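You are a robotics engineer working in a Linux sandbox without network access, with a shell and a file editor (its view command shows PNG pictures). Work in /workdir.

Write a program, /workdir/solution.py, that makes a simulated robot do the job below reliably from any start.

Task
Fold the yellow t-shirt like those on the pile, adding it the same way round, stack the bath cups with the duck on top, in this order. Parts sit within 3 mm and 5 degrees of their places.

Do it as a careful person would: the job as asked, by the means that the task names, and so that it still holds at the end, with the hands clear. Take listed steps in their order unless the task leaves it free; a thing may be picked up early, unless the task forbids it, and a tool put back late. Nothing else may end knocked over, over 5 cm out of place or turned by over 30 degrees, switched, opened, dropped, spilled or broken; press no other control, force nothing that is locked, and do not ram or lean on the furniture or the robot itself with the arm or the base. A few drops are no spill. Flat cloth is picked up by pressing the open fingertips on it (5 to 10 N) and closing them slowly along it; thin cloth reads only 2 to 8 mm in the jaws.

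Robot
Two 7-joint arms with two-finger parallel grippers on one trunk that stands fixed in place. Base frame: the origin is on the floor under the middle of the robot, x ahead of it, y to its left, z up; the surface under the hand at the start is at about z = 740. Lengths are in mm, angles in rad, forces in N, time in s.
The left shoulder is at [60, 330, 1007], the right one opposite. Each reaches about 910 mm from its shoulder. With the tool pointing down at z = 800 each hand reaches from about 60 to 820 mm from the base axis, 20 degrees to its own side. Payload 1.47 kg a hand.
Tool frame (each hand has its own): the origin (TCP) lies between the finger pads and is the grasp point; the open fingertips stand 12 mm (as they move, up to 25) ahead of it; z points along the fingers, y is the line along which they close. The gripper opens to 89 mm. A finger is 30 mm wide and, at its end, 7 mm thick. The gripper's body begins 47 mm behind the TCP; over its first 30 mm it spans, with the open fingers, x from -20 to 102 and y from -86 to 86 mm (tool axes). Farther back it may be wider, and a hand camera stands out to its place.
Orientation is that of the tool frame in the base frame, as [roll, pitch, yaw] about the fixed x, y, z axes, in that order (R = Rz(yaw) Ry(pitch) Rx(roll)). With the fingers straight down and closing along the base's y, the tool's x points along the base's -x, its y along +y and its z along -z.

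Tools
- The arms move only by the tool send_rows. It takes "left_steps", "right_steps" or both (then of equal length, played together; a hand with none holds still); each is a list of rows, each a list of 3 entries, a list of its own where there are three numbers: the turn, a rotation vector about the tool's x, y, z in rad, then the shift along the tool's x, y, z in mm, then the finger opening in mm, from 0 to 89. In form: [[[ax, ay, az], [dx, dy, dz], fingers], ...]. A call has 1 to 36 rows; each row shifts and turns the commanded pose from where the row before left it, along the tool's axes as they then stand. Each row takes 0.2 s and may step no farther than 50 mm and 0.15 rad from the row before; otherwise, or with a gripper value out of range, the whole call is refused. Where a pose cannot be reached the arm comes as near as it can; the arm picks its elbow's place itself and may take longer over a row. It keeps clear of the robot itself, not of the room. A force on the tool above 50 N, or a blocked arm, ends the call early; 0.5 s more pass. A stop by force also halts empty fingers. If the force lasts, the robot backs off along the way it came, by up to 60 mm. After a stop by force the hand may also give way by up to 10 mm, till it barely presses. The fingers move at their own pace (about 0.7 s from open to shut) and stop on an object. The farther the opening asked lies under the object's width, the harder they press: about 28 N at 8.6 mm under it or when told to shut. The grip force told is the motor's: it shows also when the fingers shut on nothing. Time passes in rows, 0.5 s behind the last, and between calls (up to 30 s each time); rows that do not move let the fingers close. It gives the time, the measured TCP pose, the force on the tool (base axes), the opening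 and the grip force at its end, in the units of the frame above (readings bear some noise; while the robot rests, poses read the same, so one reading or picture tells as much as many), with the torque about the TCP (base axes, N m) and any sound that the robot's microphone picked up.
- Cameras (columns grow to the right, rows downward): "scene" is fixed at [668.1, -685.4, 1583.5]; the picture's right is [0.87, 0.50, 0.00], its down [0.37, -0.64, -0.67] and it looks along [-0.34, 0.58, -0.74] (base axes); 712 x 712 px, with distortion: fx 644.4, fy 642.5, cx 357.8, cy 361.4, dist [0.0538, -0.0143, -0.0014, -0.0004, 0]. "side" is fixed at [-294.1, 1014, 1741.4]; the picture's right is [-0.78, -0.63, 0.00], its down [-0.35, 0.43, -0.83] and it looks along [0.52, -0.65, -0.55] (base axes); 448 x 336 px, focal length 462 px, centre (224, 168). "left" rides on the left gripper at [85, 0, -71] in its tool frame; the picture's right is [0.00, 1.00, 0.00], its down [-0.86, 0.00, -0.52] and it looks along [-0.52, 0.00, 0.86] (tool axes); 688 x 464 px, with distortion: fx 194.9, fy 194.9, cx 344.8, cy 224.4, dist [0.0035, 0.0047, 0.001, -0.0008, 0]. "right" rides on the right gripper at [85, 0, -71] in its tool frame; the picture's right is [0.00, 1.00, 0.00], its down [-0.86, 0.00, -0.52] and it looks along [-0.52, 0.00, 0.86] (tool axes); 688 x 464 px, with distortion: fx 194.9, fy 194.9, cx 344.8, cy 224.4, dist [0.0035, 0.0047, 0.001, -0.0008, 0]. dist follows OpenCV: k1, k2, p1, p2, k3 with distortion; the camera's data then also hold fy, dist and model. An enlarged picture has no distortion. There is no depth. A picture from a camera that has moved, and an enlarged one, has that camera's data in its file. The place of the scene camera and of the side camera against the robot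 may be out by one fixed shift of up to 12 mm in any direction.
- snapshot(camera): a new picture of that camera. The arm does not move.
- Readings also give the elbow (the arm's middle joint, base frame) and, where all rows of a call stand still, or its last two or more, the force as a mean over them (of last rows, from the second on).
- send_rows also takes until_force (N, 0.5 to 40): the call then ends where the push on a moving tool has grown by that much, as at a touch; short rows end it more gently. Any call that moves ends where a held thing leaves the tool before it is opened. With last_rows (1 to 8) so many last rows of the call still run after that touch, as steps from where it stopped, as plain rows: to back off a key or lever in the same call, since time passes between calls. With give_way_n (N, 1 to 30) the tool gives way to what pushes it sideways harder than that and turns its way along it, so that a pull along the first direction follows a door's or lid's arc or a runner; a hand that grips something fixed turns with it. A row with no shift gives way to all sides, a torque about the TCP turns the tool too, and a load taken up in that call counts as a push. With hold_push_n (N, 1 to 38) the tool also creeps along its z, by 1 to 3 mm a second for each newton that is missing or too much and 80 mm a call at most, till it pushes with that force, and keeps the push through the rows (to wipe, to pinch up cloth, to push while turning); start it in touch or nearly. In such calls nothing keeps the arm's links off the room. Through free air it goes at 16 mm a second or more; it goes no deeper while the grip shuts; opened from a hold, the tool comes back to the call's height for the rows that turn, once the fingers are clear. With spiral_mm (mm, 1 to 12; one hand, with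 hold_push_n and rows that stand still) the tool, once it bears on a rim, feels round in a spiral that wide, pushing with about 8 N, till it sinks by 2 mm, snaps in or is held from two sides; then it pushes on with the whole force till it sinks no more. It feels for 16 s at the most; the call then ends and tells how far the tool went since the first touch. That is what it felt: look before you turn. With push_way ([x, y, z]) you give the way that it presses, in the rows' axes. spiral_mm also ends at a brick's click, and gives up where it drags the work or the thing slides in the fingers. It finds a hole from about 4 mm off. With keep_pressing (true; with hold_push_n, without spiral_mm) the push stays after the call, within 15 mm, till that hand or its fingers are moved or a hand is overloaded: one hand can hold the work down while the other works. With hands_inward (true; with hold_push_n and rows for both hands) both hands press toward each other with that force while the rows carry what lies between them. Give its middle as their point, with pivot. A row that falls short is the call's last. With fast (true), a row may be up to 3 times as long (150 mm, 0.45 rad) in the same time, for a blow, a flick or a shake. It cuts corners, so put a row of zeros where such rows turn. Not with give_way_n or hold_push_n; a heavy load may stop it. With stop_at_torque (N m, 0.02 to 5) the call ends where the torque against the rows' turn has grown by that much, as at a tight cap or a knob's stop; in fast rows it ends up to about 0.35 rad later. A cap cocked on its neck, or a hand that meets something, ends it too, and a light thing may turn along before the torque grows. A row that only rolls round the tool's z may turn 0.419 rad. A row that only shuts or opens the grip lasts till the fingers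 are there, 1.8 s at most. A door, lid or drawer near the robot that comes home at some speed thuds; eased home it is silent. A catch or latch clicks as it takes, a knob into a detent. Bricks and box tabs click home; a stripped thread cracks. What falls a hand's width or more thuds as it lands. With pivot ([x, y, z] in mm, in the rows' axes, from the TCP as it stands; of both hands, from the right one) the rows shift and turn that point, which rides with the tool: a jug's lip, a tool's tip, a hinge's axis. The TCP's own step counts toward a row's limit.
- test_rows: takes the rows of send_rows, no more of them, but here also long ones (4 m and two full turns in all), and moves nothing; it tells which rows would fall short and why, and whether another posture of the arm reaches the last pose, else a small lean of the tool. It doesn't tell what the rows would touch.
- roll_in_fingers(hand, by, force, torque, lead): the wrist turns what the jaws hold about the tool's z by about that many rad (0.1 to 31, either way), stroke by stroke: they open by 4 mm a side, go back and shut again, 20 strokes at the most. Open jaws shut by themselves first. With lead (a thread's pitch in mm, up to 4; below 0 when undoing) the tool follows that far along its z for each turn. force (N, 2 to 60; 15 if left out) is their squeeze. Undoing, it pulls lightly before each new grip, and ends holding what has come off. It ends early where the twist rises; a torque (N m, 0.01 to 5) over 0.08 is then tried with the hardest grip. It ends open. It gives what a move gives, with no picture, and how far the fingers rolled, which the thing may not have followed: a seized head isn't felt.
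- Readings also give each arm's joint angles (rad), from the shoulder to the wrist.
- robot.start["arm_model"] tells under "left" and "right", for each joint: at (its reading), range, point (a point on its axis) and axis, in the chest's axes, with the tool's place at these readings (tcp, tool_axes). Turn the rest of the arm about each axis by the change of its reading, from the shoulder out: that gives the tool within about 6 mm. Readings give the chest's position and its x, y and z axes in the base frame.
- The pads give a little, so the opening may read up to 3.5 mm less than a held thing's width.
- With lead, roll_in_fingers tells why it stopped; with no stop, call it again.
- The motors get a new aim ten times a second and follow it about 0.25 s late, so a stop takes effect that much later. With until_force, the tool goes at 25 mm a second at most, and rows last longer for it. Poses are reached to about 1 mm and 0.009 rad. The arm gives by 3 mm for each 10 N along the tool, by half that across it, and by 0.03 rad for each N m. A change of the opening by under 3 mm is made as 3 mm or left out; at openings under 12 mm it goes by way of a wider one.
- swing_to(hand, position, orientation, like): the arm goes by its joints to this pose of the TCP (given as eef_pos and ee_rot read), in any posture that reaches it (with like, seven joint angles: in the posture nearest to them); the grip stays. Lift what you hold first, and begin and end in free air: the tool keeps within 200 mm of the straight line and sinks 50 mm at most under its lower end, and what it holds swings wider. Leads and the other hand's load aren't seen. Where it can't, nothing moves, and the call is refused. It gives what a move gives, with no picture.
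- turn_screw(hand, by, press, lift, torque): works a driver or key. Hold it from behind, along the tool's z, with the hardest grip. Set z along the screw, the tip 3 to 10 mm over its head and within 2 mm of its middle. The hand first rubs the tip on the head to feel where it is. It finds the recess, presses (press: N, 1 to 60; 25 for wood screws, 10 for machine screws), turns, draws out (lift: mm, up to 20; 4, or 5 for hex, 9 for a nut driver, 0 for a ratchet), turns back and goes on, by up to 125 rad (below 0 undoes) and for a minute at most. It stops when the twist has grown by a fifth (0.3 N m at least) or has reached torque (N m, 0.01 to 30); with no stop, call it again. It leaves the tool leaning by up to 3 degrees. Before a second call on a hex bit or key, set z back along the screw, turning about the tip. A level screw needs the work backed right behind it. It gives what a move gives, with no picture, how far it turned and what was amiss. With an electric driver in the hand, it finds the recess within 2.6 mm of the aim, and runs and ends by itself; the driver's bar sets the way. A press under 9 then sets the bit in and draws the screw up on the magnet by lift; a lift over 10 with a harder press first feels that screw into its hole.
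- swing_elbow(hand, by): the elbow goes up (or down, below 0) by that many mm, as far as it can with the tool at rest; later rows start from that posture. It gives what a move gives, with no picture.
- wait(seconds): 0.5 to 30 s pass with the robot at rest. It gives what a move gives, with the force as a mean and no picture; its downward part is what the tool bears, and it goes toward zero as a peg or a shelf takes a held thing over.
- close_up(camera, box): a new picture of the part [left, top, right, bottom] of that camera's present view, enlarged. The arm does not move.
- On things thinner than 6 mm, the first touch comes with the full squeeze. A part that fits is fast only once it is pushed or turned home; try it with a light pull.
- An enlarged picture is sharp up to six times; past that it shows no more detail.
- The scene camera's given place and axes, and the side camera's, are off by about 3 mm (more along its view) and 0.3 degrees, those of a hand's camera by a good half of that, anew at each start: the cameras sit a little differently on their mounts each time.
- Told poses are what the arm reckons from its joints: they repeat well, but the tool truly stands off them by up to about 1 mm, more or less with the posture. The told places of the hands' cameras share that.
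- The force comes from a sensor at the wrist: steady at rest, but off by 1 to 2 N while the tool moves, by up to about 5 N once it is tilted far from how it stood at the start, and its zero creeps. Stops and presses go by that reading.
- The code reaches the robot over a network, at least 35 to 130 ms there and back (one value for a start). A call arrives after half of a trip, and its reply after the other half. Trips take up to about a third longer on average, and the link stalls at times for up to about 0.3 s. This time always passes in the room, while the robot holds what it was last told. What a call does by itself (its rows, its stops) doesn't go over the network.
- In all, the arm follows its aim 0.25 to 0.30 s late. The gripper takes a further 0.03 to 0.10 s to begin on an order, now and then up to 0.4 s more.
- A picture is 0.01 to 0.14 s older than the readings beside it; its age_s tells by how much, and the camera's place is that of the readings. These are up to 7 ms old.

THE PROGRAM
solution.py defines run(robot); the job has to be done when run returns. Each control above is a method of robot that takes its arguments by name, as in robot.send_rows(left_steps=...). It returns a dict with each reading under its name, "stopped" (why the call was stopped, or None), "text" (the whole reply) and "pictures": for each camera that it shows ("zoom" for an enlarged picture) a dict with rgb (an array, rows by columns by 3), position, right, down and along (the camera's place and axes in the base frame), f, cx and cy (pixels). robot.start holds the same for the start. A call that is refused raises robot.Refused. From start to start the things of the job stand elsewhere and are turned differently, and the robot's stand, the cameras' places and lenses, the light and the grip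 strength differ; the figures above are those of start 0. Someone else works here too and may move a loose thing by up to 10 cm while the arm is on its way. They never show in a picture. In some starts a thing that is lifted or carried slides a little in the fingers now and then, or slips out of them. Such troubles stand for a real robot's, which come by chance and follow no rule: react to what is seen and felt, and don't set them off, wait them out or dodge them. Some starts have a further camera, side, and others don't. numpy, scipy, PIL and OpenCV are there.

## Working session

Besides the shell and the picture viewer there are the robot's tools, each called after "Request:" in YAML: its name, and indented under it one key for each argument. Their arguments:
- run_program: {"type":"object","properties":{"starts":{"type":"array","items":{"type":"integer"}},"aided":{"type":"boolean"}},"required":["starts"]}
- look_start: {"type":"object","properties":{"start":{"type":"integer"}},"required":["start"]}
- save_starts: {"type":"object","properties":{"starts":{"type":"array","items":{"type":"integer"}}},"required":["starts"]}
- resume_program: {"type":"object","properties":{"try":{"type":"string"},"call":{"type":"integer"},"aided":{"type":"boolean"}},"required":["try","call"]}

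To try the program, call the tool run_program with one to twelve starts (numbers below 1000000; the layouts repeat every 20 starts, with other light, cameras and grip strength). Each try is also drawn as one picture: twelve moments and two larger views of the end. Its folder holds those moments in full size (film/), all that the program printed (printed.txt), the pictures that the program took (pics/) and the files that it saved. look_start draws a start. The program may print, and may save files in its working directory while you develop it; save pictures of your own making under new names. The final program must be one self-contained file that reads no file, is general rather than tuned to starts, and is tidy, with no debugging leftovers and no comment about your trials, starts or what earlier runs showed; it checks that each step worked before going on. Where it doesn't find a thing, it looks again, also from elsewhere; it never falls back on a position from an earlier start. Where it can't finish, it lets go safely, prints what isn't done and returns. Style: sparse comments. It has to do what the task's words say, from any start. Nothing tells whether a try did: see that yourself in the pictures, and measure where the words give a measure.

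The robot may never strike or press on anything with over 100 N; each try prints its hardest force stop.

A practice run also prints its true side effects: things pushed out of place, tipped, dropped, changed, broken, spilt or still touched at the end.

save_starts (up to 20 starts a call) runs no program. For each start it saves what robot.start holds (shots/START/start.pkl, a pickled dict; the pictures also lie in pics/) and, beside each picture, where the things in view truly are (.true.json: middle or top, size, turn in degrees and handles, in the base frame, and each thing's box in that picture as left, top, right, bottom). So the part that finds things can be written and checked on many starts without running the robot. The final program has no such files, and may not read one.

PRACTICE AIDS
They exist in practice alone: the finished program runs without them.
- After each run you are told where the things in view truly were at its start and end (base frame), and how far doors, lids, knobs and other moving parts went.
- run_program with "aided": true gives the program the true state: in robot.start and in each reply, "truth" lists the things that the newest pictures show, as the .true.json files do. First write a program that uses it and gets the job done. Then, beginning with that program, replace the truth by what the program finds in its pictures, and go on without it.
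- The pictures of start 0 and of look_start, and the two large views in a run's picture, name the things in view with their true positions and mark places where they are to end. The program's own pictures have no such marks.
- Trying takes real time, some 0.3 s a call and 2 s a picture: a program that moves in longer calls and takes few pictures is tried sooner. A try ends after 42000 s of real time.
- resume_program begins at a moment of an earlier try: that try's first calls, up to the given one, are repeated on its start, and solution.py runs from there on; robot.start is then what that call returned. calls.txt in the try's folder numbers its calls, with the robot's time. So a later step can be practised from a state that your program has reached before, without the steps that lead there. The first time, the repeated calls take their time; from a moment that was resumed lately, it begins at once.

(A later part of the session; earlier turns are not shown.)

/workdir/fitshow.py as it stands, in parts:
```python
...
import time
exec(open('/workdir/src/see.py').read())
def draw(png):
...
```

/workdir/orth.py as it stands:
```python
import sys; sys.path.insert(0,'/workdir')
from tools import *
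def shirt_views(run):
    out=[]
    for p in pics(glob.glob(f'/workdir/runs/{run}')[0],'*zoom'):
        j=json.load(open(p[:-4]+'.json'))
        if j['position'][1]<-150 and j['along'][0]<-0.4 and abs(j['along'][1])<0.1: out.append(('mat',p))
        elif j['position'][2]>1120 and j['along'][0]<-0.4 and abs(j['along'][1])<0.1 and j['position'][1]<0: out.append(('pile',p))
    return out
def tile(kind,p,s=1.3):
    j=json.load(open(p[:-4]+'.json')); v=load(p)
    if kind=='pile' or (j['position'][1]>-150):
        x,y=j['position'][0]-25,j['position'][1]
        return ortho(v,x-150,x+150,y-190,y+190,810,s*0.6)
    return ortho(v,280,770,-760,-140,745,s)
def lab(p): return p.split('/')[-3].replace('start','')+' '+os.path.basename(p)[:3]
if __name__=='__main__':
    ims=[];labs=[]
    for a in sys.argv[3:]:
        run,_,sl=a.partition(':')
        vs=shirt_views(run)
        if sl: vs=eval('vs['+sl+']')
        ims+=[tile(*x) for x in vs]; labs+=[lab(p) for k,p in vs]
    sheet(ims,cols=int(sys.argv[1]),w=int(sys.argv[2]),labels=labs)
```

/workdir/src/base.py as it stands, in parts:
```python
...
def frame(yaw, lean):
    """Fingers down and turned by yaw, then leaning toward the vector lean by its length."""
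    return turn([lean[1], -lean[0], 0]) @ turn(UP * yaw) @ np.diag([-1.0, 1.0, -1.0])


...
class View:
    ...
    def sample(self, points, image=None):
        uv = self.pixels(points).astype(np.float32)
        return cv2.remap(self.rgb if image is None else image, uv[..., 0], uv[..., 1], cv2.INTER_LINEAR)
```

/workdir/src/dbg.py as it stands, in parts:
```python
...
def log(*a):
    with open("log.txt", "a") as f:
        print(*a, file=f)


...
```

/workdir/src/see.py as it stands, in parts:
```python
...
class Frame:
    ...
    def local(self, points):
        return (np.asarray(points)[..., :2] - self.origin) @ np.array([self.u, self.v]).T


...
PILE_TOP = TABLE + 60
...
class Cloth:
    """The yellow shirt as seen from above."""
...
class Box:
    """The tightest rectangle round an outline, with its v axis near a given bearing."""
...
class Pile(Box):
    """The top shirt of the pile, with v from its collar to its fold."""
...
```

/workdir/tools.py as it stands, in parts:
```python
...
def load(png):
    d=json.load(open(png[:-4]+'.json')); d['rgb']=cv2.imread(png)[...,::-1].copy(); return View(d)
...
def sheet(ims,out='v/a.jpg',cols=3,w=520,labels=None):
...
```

View /workdir/v/a.jpg

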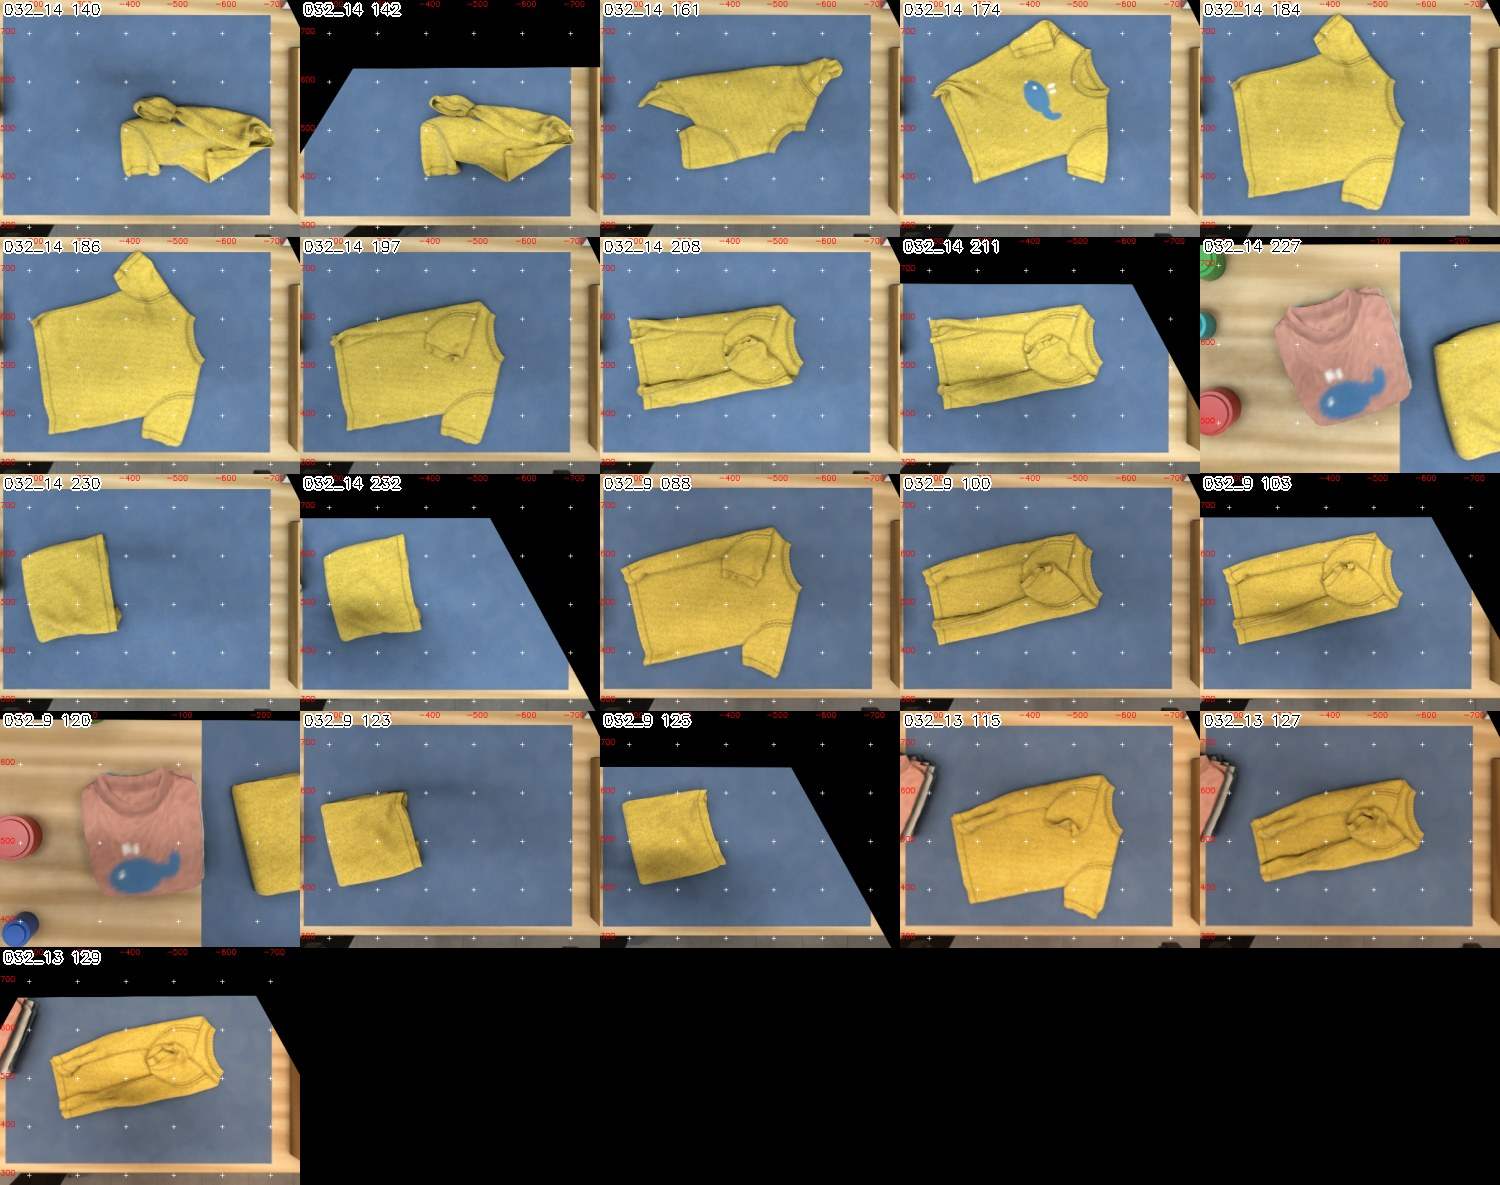

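```bash
cd /workdir && for r in 030 032; do for d in runs/${r}_*; do python3 - $d <<'EOF'
import sys,re,math,numpy as np
L=open(sys.argv[1]+'/log.txt').read().split('\n')
def fr(p):
    v=np.array([math.cos(p[2]),math.sin(p[2])]); u=np.array([v[1],-v[0]]); o=np.array(p[:2])-180*v
    return lambda x:(round((np.array(x[:2])-o)@u),round((np.array(x[:2])-o)@v))
def sh(l):
    m=re.search(r'shirt (\[\[.*\]\]) neck (\[.*?\])',l); return eval(m.group(1)),eval(m.group(2))
for i,l in enumerate(L):
    if '# side 1 ' in l:
        m=re.search(r'side 1 \S+ (\[.*?\]) (.*)',l); p=eval(m.group(1)); c=eval(m.group(2)); F=fr(p)
        s=[sh(x) for x in L[i-2:i+12] if '  shirt' in x][:3]
        o=[x for x in L[i:i+12] if '# outline' in x][:2]
        o=[eval('('+x.split('outline ')[1].replace(']] [[',']], [[')+')') for x in o]
        l2=[x for x in L[i:i+12] if '# side -1' in x][0]; m=re.search(r'side -1 \S+ (\[.*?\]) (.*)',l2); p2=eval(m.group(1)); c2=eval(m.group(2)); F2=fr(p2)
        far=sorted(range(4),key=lambda k:-F(s[0][0][k])[0])[0]
        print(sys.argv[1][5:].replace('start',''),'hem',F(c[0][0]),'slv',F(c[1][0]),'true tip',F(s[0][0][far]),'neck',F(s[0][1])[0],F(s[1][1])[0],'far',o[0][0][0][1],o[0][0][1][1],'fit',round(p2[4]),'|neck2',F2(s[1][1])[0],F2(s[2][1])[0],'slv',F2(c2[1][0]),'near',o[1][0][0][0])
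EOF
done; done; grep -h -A1 "# end" runs/032_start{3,13,15}/log.txt | grep pinch | cut -c1-150
```

```text
030_0 hem (107, 332) slv (190, 105) true tip (195, 87) neck 2 6 far 84 84 fit 88 |neck2 1 -11 slv (-188, 100) near -68
030_1 hem (117, 331) slv (187, 99) true tip (197, 87) neck -2 7 far 76 75 fit 68 |neck2 -8 -16 slv (-195, 108) near -66
030_10 hem (103, 333) slv (190, 106) true tip (209, 95) neck 8 12 far 70 67 fit 71 |neck2 -1 -12 slv (-194, 101) near -72
030_13 hem (104, 328) slv (191, 100) true tip (202, 92) neck 1 10 far 75 76 fit 68 |neck2 1 -7 slv (-187, 96) near -73
030_2 hem (103, 326) slv (188, 102) true tip (194, 84) neck -2 0 far 93 95 fit 88 |neck2 -6 -16 slv (-191, 105) near -62
030_3 hem (108, 329) slv (184, 96) true tip (196, 86) neck -6 4 far 86 85 fit 77 |neck2 -2 -10 slv (-187, 104) near -72
030_4 hem (100, 329) slv (192, 105) true tip (193, 92) neck 3 8 far 85 86 fit 80 |neck2 -2 -10 slv (-190, 105) near -67
030_5 hem (107, 330) slv (189, 101) true tip (202, 93) neck 3 11 far 77 76 fit 77 |neck2 0 -9 slv (-186, 104) near -71
030_6 hem (99, 329) slv (188, 91) true tip (205, 82) neck 4 16 far 68 68 fit 70 |neck2 2 -6 slv (-190, 107) near -77
030_7 hem (102, 329) slv (172, 85) true tip (171, 78) neck -3 3 far 89 89 fit 82 |neck2 -3 -18 slv (-190, 101) near -60
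030_8 hem (108, 327) slv (193, 98) true tip (206, 87) neck 3 12 far 75 76 fit 80 |neck2 1 -6 slv (-189, 103) near -76
032_11 hem (103, 332) slv (194, 100) true tip (205, 89) neck 1 15 far 74 76 fit 80 |neck2 2 -9 slv (-185, 101) near -73
032_12 hem (98, 329) slv (187, 94) true tip (196, 82) neck 5 9 far 82 84 fit 82 |neck2 1 -9 slv (-191, 103) near -79
032_13 hem (89, 323) slv (192, 100) true tip (204, 91) neck 2 13 far 78 78 fit 76 |neck2 2 -8 slv (-188, 102) near -70
032_14 hem (100, 322) slv (195, 105) true tip (204, 92) neck 7 10 far 82 84 fit 86 |neck2 1 -12 slv (-194, 103) near -74
032_14 hem (100, 326) slv (194, 99) true tip (200, 88) neck 5 9 far 82 83 fit 83 |neck2 1 -8 slv (-185, 95) near -78
032_15 hem (106, 325) slv (192, 98) true tip (201, 89) neck 4 11 far 77 77 fit 83 |neck2 7 -3 slv (-183, 98) near -77
032_16 hem (108, 329) slv (184, 95) true tip (201, 85) neck 3 13 far 73 73 fit 74 |neck2 2 -8 slv (-190, 100) near -75
032_17 hem (98, 331) slv (184, 98) true tip (194, 86) neck -2 11 far 80 82 fit 84 |neck2 1 -11 slv (-187, 108) near -72
032_18 hem (106, 321) slv (176, 105) true tip (178, 90) neck 0 1 far 97 97 fit 95 |neck2 0 -9 slv (-184, 98) near -68
032_19 hem (98, 327) slv (189, 98) true tip (194, 87) neck -5 4 far 92 93 fit 92 |neck2 -3 -13 slv (-186, 106) near -66
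032_3 hem (102, 333) slv (190, 105) true tip (202, 96) neck 5 10 far 84 85 fit 88 |neck2 3 -6 slv (-189, 100) near -74
032_6 hem (103, 324) slv (189, 101) true tip (200, 88) neck 5 10 far 75 77 fit 83 |neck2 5 -10 slv (-187, 97) near -72
032_9 hem (105, 330) slv (184, 100) true tip (191, 87) neck -2 4 far 93 93 fit 92 |neck2 -3 -16 slv (-193, 99) near -66
[2771|238.9] pinch L[ 430 -215  750] y3.36 l0.42 o2.8 f[-0.1  0.1  1.2] R[ 531 -205  745] y3.35 l0.20 o4.4 f[-0.6  0.2  2.4] e-462
[2956|273.6] pinch L[ 449 -229  754] y3.35 l0.42 o8.0 f[0.2 0.1 2.7] R[ 565 -206  748] y3.35 l0.20 o7.2 f[-0.1 -0.7  4.3] e-425
[2959|268.6] pinch L[ 439 -278  749] y3.34 l0.42 o3.1 f[-0.1 -0.1  0.6] R[ 533 -259  745] y3.34 l0.20 o3.7 f[ 0.6 -0.2  2.4] e-507
[3215|306.9] pinch L[ 451 -283  750] y3.31 l0.42 o8.5 f[-0.1 -0.2  2.8] R[ 560 -253  748] y3.32 l0.20 o7.1 f[-0.5  0.1  5.7] e-479
[2193|204.1] pinch L[ 442 -223  748] y3.37 l0.42 o3.2 f[-0.1  0.2  2. ] R[ 542 -206  745] y3.37 l0.20 o2.9 f[-0.3 -1.3  2.1] e-453
[2426|235.7] pinch L[ 442 -230  751] y3.36 l0.42 o6.1 f[-1.   0.1  3.4] R[ 552 -202  749] y3.36 l0.20 o6.7 f[-0.4  0.5  4.4] e-419
```

```bash
cd /workdir && cat > /tmp/t.py <<'EOF'
import sys; sys.path.insert(0,'/workdir')
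from orth import *
exec(open('/workdir/src/see.py').read())
ims=[];labs=[]
for d in ['025_start11','029_start11']+[os.path.basename(x) for x in sorted(glob.glob('/workdir/runs/03[02]_*'))]:
    if 'on pile' not in open(f'/workdir/runs/{d}/log.txt').read(): continue
    vs=[p for k,p in shirt_views(d)]
    pile=None
    for p in vs[::-1]:
        j=json.load(open(p[:-4]+'.json'))
        try: pile=Pile(load(p)); 
        except Trouble: continue
        if abs(j['position'][1]-pile.middle[1])<15: break
    m=pile.middle; v=load(vs[-1])
    c=Cloth(v,PILE_TOP+10,(m-200,m+200))
    box=Box(c.edge,pile.angle,8); e=box.frame.local(c.edge)
    lo,hi=e[:,1].min(),e[:,1].max()
    vv=np.arange(lo+36,hi-14,4.0); res=[]
    for s in (-1,1):
        prof=np.array([(s*e[abs(e[:,1]-x)<3,0]).max() for x in vv])
        line=np.linspace(prof[:2].mean(),prof[-2:].mean(),len(prof))
        k=np.polyfit(vv,prof,1); r=prof-np.polyval(k,vv)
        res+=[(round((prof-line).max()), round(prof.max()-np.percentile(prof,15)), round(np.ptp(r)))]
    print(d[1:].replace('start',''),res, 'w',round(np.ptp(e[:,0])))
    P=pile.frame; g=np.stack(np.broadcast_arrays(np.arange(115,-115,-1.0)[None],np.arange(-115,115,1.0)[:,None]),-1)
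    ims.append(v.sample(np.concatenate([P(g[...,0],g[...,1]),np.full((230,230,1),810.0)],-1)).copy()); labs.append(d[1:].replace('start',''))
    cv2.rectangle(ims[-1],(115-81,115-89),(115+81,115+89),(255,0,0),1)
sheet(ims,cols=7,w=220,labels=labs)
EOF
python3 /tmp/t.py
```

```text
25_11 [(10, 2, 17), (20, 23, 24)] w 170
29_11 [(3, 3, 4), (2, 4, 3)] w 167
30_0 [(1, 1, 2), (9, 10, 11)] w 171
30_1 [(0, 7, 3), (6, 4, 6)] w 155
30_10 [(19, 19, 20), (3, 4, 3)] w 166
30_2 [(4, 3, 4), (1, 3, 5)] w 168
30_4 [(4, 3, 5), (12, 15, 17)] w 183
30_5 [(5, 5, 5), (2, 2, 3)] w 160
30_7 [(4, 4, 5), (4, 7, 5)] w 169
30_8 [(3, 4, 4), (3, 4, 5)] w 164
32_11 [(7, 7, 8), (3, 3, 4)] w 168
32_12 [(21, 22, 22), (9, 4, 14)] w 187
32_13 [(15, 11, 18), (3, 2, 5)] w 166
32_15 [(1, 4, 3), (3, 2, 3)] w 166
32_17 [(24, 24, 26), (1, 6, 6)] w 187
32_18 [(15, 8, 19), (5, 4, 6)] w 184
32_19 [(24, 23, 28), (4, 7, 6)] w 193
32_3 [(4, 3, 6), (3, 3, 4)] w 175
32_6 [(4, 3, 5), (6, 6, 9)] w 169
32_9 [(22, 14, 24), (5, 8, 6)] w 188
```

View /workdir/v/a.jpg

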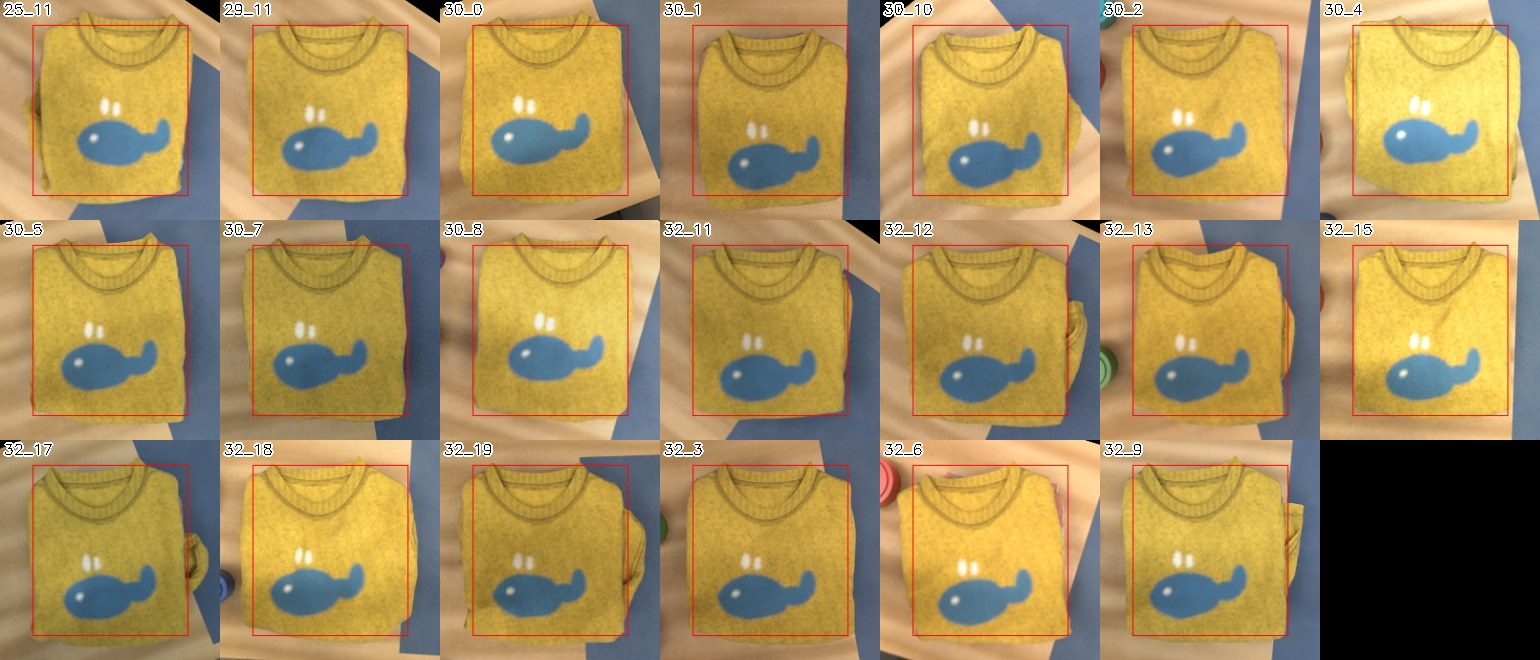

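```bash
cd /workdir && wc -l src/*.py && cat src/shirt.py
```

```text
  148 src/arms.py
   89 src/base.py
   88 src/dbg.py
   11 src/e.py
   18 src/e_spread.py
   11 src/e_whole.py
   18 src/f.py
   20 src/main.py
  254 src/see.py
  464 src/shirt.py
  213 src/shirt_old.py
  222 src/toys.py
  107 src/toysee.py
   75 src/x.py
 1738 total


MAT = np.array([525.0, -435.0])
REST = {"left": (360, -60, 950), "right": (570, -435, 1080)}
ASIDE = (380, 210, 980)
SIDE_FOLD = 74.0
SIDE_HOLD = 243.0
RIGHT_POSTURE = [-1.24, 0.76, 1.7, 1.39, -0.78, 1.79, 0.3]
LAID = math.radians(105)


class Spoilt(Trouble):
    """The shirt does not lie as the next fold needs it."""


class Hands:
    """Ways to look at cloth, pinch it and carry it."""

    def __init__(self, arms):
        self.arms = arms
        self.pile = None
        self.postures = {"right": RIGHT_POSTURE}

    def withdraw(self):
        A = self.arms
        A.move(A.raised(880), {"left": to(REST["left"], comfortable("left", REST["left"]), (0, 0), 40),
                    "right": to(REST["right"], math.pi, (0, 0), 89)})
        for hand in HANDS:
            joints = A.state[hand + "_joint angles"]
            drift = np.subtract(joints, self.postures.setdefault(hand, joints))
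            if abs(drift[[0, 2]]).max() > 0.6 or abs(drift[1]) > 0.3:
                trace("drift", hand, drift)
                self.take_posture(hand)

    def take_posture(self, hand):
        """Swings an arm to its place of rest, with its elbow away from the other arm."""
        yaw = 0 if hand == "right" else outward(hand, REST[hand])
        self.arms.note(self.arms.robot.swing_to(hand=hand, position=(REST[hand] + TIP * UP).tolist(),
                                                orientation=[math.pi, 0, yaw], like=list(self.postures[hand])))

    def survey(self):
        self.withdraw()
        return Cloth(self.arms.look("right", square(MAT, (240, 300), TABLE)))

    def inspect(self, xy, half, z):
        """A picture from straight above a place."""
        self.arms.go("right", to(at(np.add(xy, (-60, 0)), z + 250), math.pi, (0, 0), 89))
        return self.arms.look("right", square(xy, half, z))

    def over_pile(self):
        A = self.arms
        A.move(A.raised(920))
        A.go("left", to(ASIDE, comfortable("left", ASIDE), (0, 0)))
        return self.inspect(self.pile.middle, 190, PILE_TOP)

    def find_pile(self):
        if self.pile is None:
            self.take_posture("right")
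        self.withdraw()
        for place in (None, (600, -150), (520, -40)):
            try:
                if place:
                    self.arms.move({"left": to(ASIDE), "right": to(at(place, 1120))})
                self.pile = Pile(self.arms.look("right"))
                self.pile = Pile(self.over_pile())
                return self.arms.go("right", to(REST["right"]))
            except Trouble:
                continue
        raise Trouble("the pile was not found")

    def free_y(self, x0, x1, margin):
        """How far to the left a hand may go between two x, clear of the pile."""
        y = -215.0
        while self.pile.gap(np.array([(x, y) for x in np.linspace(x0, x1, 12)])).min() < margin:
            y -= 5
        return y

    def left_reaches(self, xy):
        return np.linalg.norm(xy - SHOULDER["left"]) < 835 and self.pile.gap(xy) > 40 and xy[0] > 305

    def both_reach(self, left, right):
        span = left - right
        apart = np.linalg.norm(span) > 170 and abs(wrap(bearing(span) - 2.25)) < 2.1
        return apart and self.left_reaches(left) and right[0] > 304 and self.pile.gap(right) > 40

    def aim(self, hand, xy, yaw, gap=30):
        """The pose in which that hand pinches at xy, as near to that yaw as its reach allows."""
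        for most in (2.4 if hand == "right" else 1.4, 0.8, 0.6, 0.4, 0.2):
            s = to(at(xy, TABLE + 20), limited(hand, xy, yaw, most), (0, 0), gap)
            if not within_reach(hand, s)[4:6].any():
                break
            s = within_reach(hand, s, -heading(s[3]))
            if most < 1 and np.linalg.norm(s[4:6]) < 0.6:
                break
        shift = heading(s[3]) * min(9, 30 * np.linalg.norm(s[4:6]))
        return within_reach(hand, s - np.r_[shift, np.zeros(5)], -heading(s[3])) - np.r_[0, 0, 20, np.zeros(4)]

    def pinch(self, aims, force=4.5):
        A = self.arms
        lifted = lambda dz: {h: p + np.r_[0, 0, dz, np.zeros(4)] for h, p in aims.items()}
        A.move(lifted(115), lifted(30))
        if not A.arrived:
            raise Trouble("a hand does not get to the cloth")
        for hand, p in aims.items():
            for _ in range(2):
                A.go(hand, lifted(-8)[hand], until_force=force)
                if A.tip(hand)[2] < p[2] + 14:
                    break
        A.grip(0, *aims)
        self.check_hold(*aims)

    def check_hold(self, *hands):
        if any(self.arms.opening(h) < 0.9 for h in hands):
            raise Trouble("the cloth is not in the fingers")

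    def carry(self, *legs, **options):
        A = self.arms
        reply = A.move(*legs, **options)
        self.check_hold(*(h for h in HANDS if h in legs[0]))
        if "until_force" not in options and (reply["stopped"] or not A.arrived):
            raise Trouble("the cloth could not be carried: %s" % (reply["stopped"] or "out of reach"))

    def let_go(self):
        """Lowers whatever is still held to the mat and opens both hands."""
        A = self.arms
        held = [h for h in HANDS if A.jaws[h] < 1 and A.opening(h) > 0.9]
        if len(held) == 2 and min(A.tip(h)[2] for h in held) > 830:
            A.grip(30, "left")
            held = ["right"]
        if len(held) == 1 and A.tip(held[0])[2] > 830:
            hand, other = held[0], HANDS[held == ["left"]]
            xy, z = (500, -480) if hand == "right" else (450, -330), max(A.tip(hand)[2], 1000)
            A.grip(30, other)
            A.go(other, to(REST["left"] if other == "left" else (560, -640, 1080), lean=(0, 0)))
            A.go(hand, to(at(A.tip(hand), z)), to(at(xy, z), lean=(0, 0)), to(at(xy, 800)))
        if any(A.jaws[h] < 24 for h in HANDS):
            A.grip(30, *HANDS)


class Spreader(Hands):
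    """Works a bunched shirt open, from corner to corner, till it lies flat and face down."""

    def __init__(self, arms):
        super().__init__(arms)
        self.random = np.random.default_rng(1)
        self.twist = {}

    def drape(self, xy, across, height=0):
        """Hangs the shirt from one place and draws it out along the mat."""
        aim = self.aim("right", xy, easy_yaw("right", xy, bearing(across) - math.pi / 2), 38)
        self.pinch({"right": aim + np.r_[0, 0, height, np.zeros(4)]})
        start = np.array([440, min(-255, self.free_y(400, 480, 75))])
        self.carry({"right": to(at(self.arms.tip("right"), 900 + 3 * height))}, {"right": to(at(start + (20, -60), 1190), math.pi, (0, 0))},
                   {"right": to(at(start, 1165))}, {"right": to(at(start + (55, -425), 765))})

    def far_end(self):
        A = self.arms
        out = heading(outward("left", (400, -230)))
        A.go("left", to((400, -230, 920), comfortable("left", (400, -230)), 0.5 * out, 40))
        cloth = Cloth(A.look("left", square((470, -370), (170, 190), TABLE)), TABLE + 10)
        held = A.tip("right")[:2]
        end = cloth.extreme(unit(cloth.edge[np.argmax(np.linalg.norm(cloth.edge - held, axis=1))] - held))
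        return end + 15 * cloth.inward(end), np.linalg.norm(end - held)

    def funnel(self, xy, across, least):
        """Works from any place on the shirt to two far corners, and lays it down between them."""
        A = self.arms
        for _ in range(3):
            self.drape(xy, across)
            xy, length = self.far_end()
            trace("far end", xy, length)
            if length > least and self.left_reaches(xy):
                self.pinch({"left": self.aim("left", xy, comfortable("left", xy), 38)})
                return self.lay_out()
            A.grip(30, "right")
            A.move({"left": to(REST["left"], lean=(0, 0)), "right": to(A.tip("right") + 100 * UP)})
            across, least = xy - A.tip("right")[:2], 325
            if length < 150:
                return None

    def taut(self, left, angle, w, zl, zr):
        """A leg with the hands w apart, each turned along with the line between them."""
        right = left - heading(angle) * math.sqrt(w * w - (zr - zl) ** 2)
        return {"left": to(at(left, zl), limited("left", left, angle + self.twist["left"], 0.45), (0, 0)),
                "right": to(at(right, zr), limited("right", right, angle + self.twist["right"], 2.4), (0, 0))}

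    def lay_out(self, by_side=False):
        """Hangs the shirt between the hands, then draws it over the table's edge and down on the mat."""
        A = self.arms
        left, right = A.tip("left")[:2], A.tip("right")[:2]
        angle, apart = 1.95 + wrap(bearing(left - right) - 1.95), np.linalg.norm(left - right)
        self.twist = {h: A.pose(h)[3] - angle for h in HANDS}
        slack = SIDE_HOLD - 8 if by_side else min(310, apart - 8)
        legs = [{h: to(at(A.tip(h), 850)) for h in HANDS}]
        for t in (0.33, 0.67, 1):
            a, width = angle + t * (math.pi / 2 - angle), apart + t * (slack - apart)
            middle = (1 - t) * (left + right) / 2 + t * np.array([395, -240 - slack / 2])
            legs.append(self.taut(middle + heading(a) * width / 2, a, width, 850 + 300 * t, 850 + 300 * t))
        self.carry(*legs)
        w = SIDE_HOLD
        if not by_side:
            self.carry({"right": to((395, -680, 1150))}, until_force=2.5)
            w = 0.965 * np.linalg.norm(A.tip("left") - A.tip("right"))
            trace("stretched", w)
        y = self.free_y(480, 585, 58)
        if w > 300:
            start, end, last = np.array([295, y - 55]), np.array([565, y - 10]), 1.72
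            path = [(0, 1030, 1030), (0, 965, 965), (0.45, 820, 820), (1, 755, 755)]
        else:
            w = min(w, SIDE_HOLD)
            start, end, last = np.array([275, y - 70]), np.array([580, y]), LAID + 0.335
            path = [(0, 1100, 1170), (0, 965, 1030), (0.35, 880, 935), (0.8, 778, 800), (1, 751, 750)]
        self.carry(*(self.taut(start + t * (end - start), math.pi / 2 + t * (last - math.pi / 2), w, zl, zr) for t, zl, zr in path))
        A.grip(26, *HANDS)

    def hang(self, left, right, by_side):
        """Where the arms would cross, the right hand first takes its corner out of the way."""
        angle = 2.25 + wrap(bearing(left - right) - 2.25)
        if angle > 2.8:
            self.pinch({"right": self.aim("right", right, angle)})
            radius = min(235, np.linalg.norm(left - right) - 15)
            self.carry(*({"right": to(at(left - radius * heading(a), 815), a)} for a in np.linspace(angle, 2.5, 4)))
            self.pinch({"left": self.aim("left", left, 2.7)})
        else:
            self.pinch({"left": self.aim("left", left, angle + 0.2), "right": self.aim("right", right, angle)})
        self.lay_out(by_side)

    def loose_end(self, cloth, shun):
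        """A thin part of the outline, away from the given places."""
        cloth = Cloth(self.inspect(cloth.middle, (200, 240), TABLE), TABLE + 10) if cloth.area < 45000 else cloth
        ends = [cloth.extreme(heading(a)) for a in np.arange(0, 2 * math.pi, 0.2)]
        ends = np.array([p for p in ends if p[0] > 304 and self.pile.gap(p) > 40] or [cloth.extreme(heading(0))])
        worth = np.linalg.norm(ends - cloth.middle, axis=1) / 900 - cloth.fullness(ends)
        worth -= sum(np.linalg.norm(ends - p, axis=1) < 70 for p in shun)
        end = ends[np.argmax(worth + self.random.uniform(0, 0.05, len(ends)))]
        inward = cloth.inward(end)
        return end + 16 * inward, inward

    def by_pattern(self, cloth, lie):
        """The pairs of known corners to hang the shirt from, best first."""
        hems, sleeves = ({s: cloth.corner(lie, name, s) for s in (1, -1)} for name in CORNERS)
        found = []
        for s in (1, -1):
            if hems[s] and sleeves[s] and 190 < np.linalg.norm(hems[s][0] - sleeves[s][0]) < 290:
                cost = hems[s][1] + sleeves[s][1] / 2 + 20 * s * lie.flat + self.random.uniform(0, 15)
                found.append((cost, hems[s][0], sleeves[s][0], True))
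            if sleeves[s] and sleeves[-s]:
                found.append((200 - sleeves[s][0][1] / 10, sleeves[s][0], sleeves[-s][0], False))
        return [f[1:] for f in sorted(found, key=lambda f: f[0]) if self.both_reach(*f[1:3])]

    def by_outline(self, cloth):
        """The two ends of a shirt laid down between the hands, and the tip that trailed."""
        ends = [cloth.extreme(s * heading(1.72)) for s in (1, -1)]
        back = -Frame(ends[1], ends[0] - ends[1]).u
        tip = cloth.extreme(back)
        pair = [p + 15 * cloth.inward(p) for p in (ends[0], tip)]
        return ends, [(*pair, False)] if (tip - ends[0]) @ back > 110 and self.both_reach(*pair) else []

    def is_flat(self, cloth, score, lie, rounds):
        corners = [cloth.corner(lie, name, s) for name in CORNERS for s in (1, -1)]
        if not (lie.flat and all(corners)) or cloth.shows_print or abs(wrap(lie.p[2] - LAID)) > 0.35:
            return False
        trace("flat?", score, [c[1] for c in corners], cloth.area)
        lenience = min(rounds, 4)
        return (score > 0.925 - 0.005 * lenience and cloth.area > 90500 - 900 * lenience and max(c[1] for c in corners) < 20 + 3 * lenience
                and all(self.both_reach(corners[i][0], corners[i + 2][0]) for i in (0, 1)))

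    def spread(self):
        """Returns how the shirt lies, once it is flat and face down within reach of both hands."""
        last, failed, missed, relaid, stuck = None, [], [], 0, 0
        for _ in range(ROUNDS):
            cloth = self.survey()
            score, lie = cloth.fit()
            if lie and self.is_flat(cloth, score, lie, relaid):
                return lie
            relaid, stuck = (relaid + 1, stuck + 1) if lie and lie.flat else (relaid, 0)
            ends, guessed = self.by_outline(cloth) if last else ([], [])
            pairs = (self.by_pattern(cloth, lie) if lie else []) + (guessed if last == "funnel" or lie else [])
            pairs = [p for p in pairs if sum(np.linalg.norm(np.subtract(p[:2], f[:2])) < 25 for f in failed) < 2]
            trace("spread", score, lie and lie.p, cloth.area, cloth.shows_print, pairs[:1])
            try:
                if pairs and stuck < (5 if cloth.area < 87000 else 8):
                    last = "hang"
                    failed += [] if lie and lie.flat else pairs[:1]
                    self.hang(*pairs[0])
                else:
                    least, last = 325 if last else 368, "funnel"
                    xy, across = self.loose_end(cloth, ends + missed[-3:])
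                    missed.append(xy)
                    self.funnel(xy, across, least)
                missed = []
            except Trouble as trouble:
                trace("trouble", trouble)
                failed += pairs[:1]
                self.let_go()
        raise Trouble("the shirt could not be spread")


class Folder(Spreader):
    """Folds the sides in and the hem up, and turns the shirt over on to the pile."""

    def __init__(self, arms):
        super().__init__(arms)
        self.lie, self.lays, self.half = None, 0, 61

    def take_back(self):
        """Fetches the shirt to the mat if it lies on the pile."""
        for _ in range(4):
            self.withdraw()
            try:
                cloth = self.on_pile()
            except Trouble:
                return
            inside = cloth.plan.points(ndimage.binary_erosion(cloth.mask, iterations=6))
            inside = inside[(abs(self.pile.frame.local(inside)) < FOLDED / 2 - 25).all(1)]
            if not len(inside):
                return
            try:
                self.drape(inside[np.argmax(inside @ (-1, -1))], self.pile.frame.v, PILE_TOP + 12 - TABLE)
            except Trouble as trouble:
                trace("trouble", trouble)
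            self.let_go()

    def flatten(self):
        if self.lays:
            self.take_back()
        self.find_pile()
        self.lie = self.spread()

    def fold_side(self, side):
        A = self.arms
        cloth = self.survey()
        score, lie = cloth.polish(self.lie.p, 3 if self.lie.flat else 5)
        corners = [cloth.corner(lie, name, side) for name in CORNERS]
        trace("side", side, score, lie.p, corners)
        if score < 0.87 or not all(corners) or not self.both_reach(corners[0][0], corners[1][0]):
            raise Spoilt("the shirt is not flat")
        F, places = lie.frame, {h: c[0] for h, c in zip(HANDS, corners)}
        self.pinch({h: self.aim(h, xy, lie.p[2], 28) for h, xy in places.items()})
        inward, legs = -side * F.u, [{} for _ in range(6)]
        lines, rise = ((84, 100), 15) if side > 0 else ((84, 92), 19)
        for (hand, xy), line in zip(places.items(), lines):
            r = max(15, side * F.local(xy)[0] - line)
            for leg, a in zip(legs, np.linspace(0, math.pi, 7)[1:]):
                z = TABLE + 3 + rise * (1 - math.cos(a)) / 2 + min(0.7 * r + 5, 70) * math.sin(a)
                leg[hand] = to(at(A.tip(hand)[:2] + r * (1 - math.cos(a)) * inward, z), lean=(0, 0))
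        self.carry(*legs)
        A.grip(18, *HANDS)
        A.move({h: to(A.tip(h) + at(25 * inward, 6)) for h in HANDS}, speed=20)
        A.move({h: to(A.tip(h) + at(10 * inward, 80)) for h in HANDS})
        self.lie = Lie([*lie.p[:3], bearing(F.u), SIDE_FOLD])

    def pair(self, middle, z, angle, stagger=0, gap=KEEP):
        """A leg with the hands side by side across a garment whose v axis has that bearing."""
        u, yaw = heading(angle - math.pi / 2), angle + math.pi / 2
        aside = self.half * u + stagger * heading(angle)
        return {"left": to(at(middle - aside, z), limited("left", middle, yaw, 2.5), 0.42 * u, gap),
                "right": to(at(middle + aside, z), limited("right", middle + aside, yaw, 2.5), -0.2 * u, gap)}

    def measure(self, z, size, slack):
        """The folded shirt on the mat, from straight above."""
        cloth = Cloth(self.inspect(self.survey().middle, (170, 230), TABLE), z, ((270, -742), (800, -40)))
        box = Box(cloth.edge, self.lie.p[2], 1)
        trace("box", box.middle, math.degrees(box.angle), box.size, cloth.area / box.size.prod(), cloth.shows_print)
        if (abs(box.size - size) > slack).any() or cloth.area < 0.8 * box.size.prod():
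            raise Spoilt("a fold has gone wrong")
        return cloth, box

    def pinch_end(self, cloth, box, inset, gap):
        """Takes the end away from the collar in both hands; returns the point between them and their stagger."""
        edge = box.frame.local(cloth.edge)
        sides = np.percentile(edge[abs(edge[:, 1] - box.size[1] / 2 + 30) < 8, 0], (5, 95))
        self.half = np.clip(np.ptp(sides) / 2 - 21, 48, 59)
        ends = [edge[abs(edge[:, 0] - sides.mean() - s * self.half) < 12, 1].max() for s in (-1, 1)]
        middle, stagger = box.frame(sides.mean(), np.mean(ends) - inset), np.clip((ends[1] - ends[0]) / 2, -9, 9)
        trace("end", sides, self.half, ends, box.size[1] / 2)
        self.pinch(self.pair(middle, TABLE, box.angle, stagger, gap), 5)
        return middle, stagger

    def halve(self):
        A = self.arms
        cloth, box = self.measure(TABLE + 8, (161, 345), (20, 22))
        angle, length = box.angle, box.size[1]
        F = Frame(box.frame(0, -length / 2), box.frame.v)
        drag = 100
        while (np.linalg.norm(F(-55, drag + 25) - SHOULDER["left"]) > 815
               and self.pile.gap(F(np.linspace(-85, 85, 9), np.full(9, drag + 215))).min() > 0):
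            drag += 5
        hem, stagger = self.pinch_end(cloth, box, 11, 30)
        self.carry(self.pair(hem, TABLE + 50, angle, stagger), self.pair(F(0, length + 10), TABLE + 110, angle, stagger),
                   self.pair(F(0, 267 + drag), TABLE + 155, angle, stagger))
        cloth = Cloth(A.look("left"), TABLE + 8)
        end = F.local(cloth.edge)
        collar = end[:, 1].min()
        aside = np.mean(np.percentile(end[abs(end[:, 1] - collar - 60) < 20, 0], (5, 95)))
        trace("dragged", drag, collar, aside)
        if abs(collar - drag) > 60 or abs(aside) > 30:
            collar, aside = drag, 0
        self.carry(*(self.pair(F(aside, collar + v), TABLE + z, angle, share * stagger)
                     for v, z, share in ((171, 150, 0), (111, 125, -0.5), (62, 97, -1), (25, 58, -1))))
        A.grip(20, *HANDS)
        A.move(self.pair(F(aside, collar + 15), TABLE + 130, angle, -stagger))

    def transfer(self):
        """Lifts the packet by its fold and lays it on the pile from the collar's side."""
        self.find_pile()
        cloth, box = self.measure(TABLE + 15, (160, 174), (21, 20))
        A, P = self.arms, self.pile.frame
        fold, _ = self.pinch_end(cloth, box, 13, 46)
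        self.lays += 1
        legs = [self.pair(fold - v * box.frame.v, TABLE + z, box.angle) for v, z in ((25, 90), (90, 160), (110, 215))]
        angle = wrap(self.pile.angle - math.pi)
        start, end = fold - 110 * box.frame.v, P(0, -105)
        turned = wrap(angle - box.angle)
        legs += [self.pair(start + t * (end - start), 1005, box.angle + t * turned) for t in (0.1, 0.4, 0.7, 1)]
        self.carry(*legs)
        self.carry(*(self.pair(P(0, v), z, angle) for v, z in ((-105, 950), (-45, 927), (25, 870), (60, 816))))
        A.grip(24, *HANDS)
        A.move(self.pair(P(0, 75), 830, angle), self.pair(P(0, 75), 920, angle))

    def on_pile(self):
        return Cloth(self.over_pile(), PILE_TOP + 10, (self.pile.middle - 200, self.pile.middle + 200))

    def check_neat(self, lenience):
        """Compares the shirt on the pile with the one under it."""
        cloth, P = self.on_pile(), self.pile.frame
        if not cloth.shows_print:
            raise Spoilt("the shirt does not lie face up on the pile")
        edge, box = P.local(cloth.edge), Box(cloth.edge, self.pile.angle, 8)
        low, high = edge.min(0) + FOLDED / 2, edge.max(0) - FOLDED / 2
        out = (abs(box.frame.local(cloth.edge)) - box.size / 2).max()
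        motif = P.local(cloth.plan.points(cloth.motif).mean(0)) - self.pile.motif - (P.local(box.middle)[0], low[1] - 5)
        bare = cloth.plan.patch(cloth.plan.pink()).sum() * 4.0
        trace("on pile", low, high, "out", out, "motif", motif, "fill", cloth.area / box.size.prod(), bare, math.degrees(wrap(box.angle - self.pile.angle)))
        if (abs(np.r_[low, high, high - low]).max() > 21 + lenience or out > 12 + lenience or abs(motif).max() > 15 + lenience
                or cloth.area < 0.92 * box.size.prod() or bare > 6000):
            raise Spoilt("the shirt does not lie neatly on the pile")
        return box

    def smooth(self):
        A = self.arms
        box = self.check_neat(12)
        for u, v in ((-25, 58), (25, 58), (25, 12), (-25, 12), (-25, -35), (25, -35)):
            xy = box.frame(u, v)
            yaw = easy_yaw("right", xy, box.angle)
            A.go("right", to(at(xy, PILE_TOP + 65), yaw, (0, 0), 50), to(at(xy, PILE_TOP + 35)))
            A.go("right", to(at(xy, PILE_TOP - 5)), until_force=8)
            A.go("right", to(at(xy, PILE_TOP + 65)))
        self.check_neat(min(3, self.lays - 1))

    def fold(self):
        steps = [self.flatten, lambda: self.fold_side(1), lambda: self.fold_side(-1), self.halve, self.transfer, self.smooth]
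        done, misses, missed = 0, 0, None
        while done < len(steps):
            try:
                steps[done]()
                done += 1
            except Trouble as trouble:
                trace("step", done, trouble)
                misses += 1
                if done == 0 or misses > MISSES:
                    raise
                self.let_go()
                done, missed = (0, None) if isinstance(trouble, Spoilt) or missed == done else (done, done)
```

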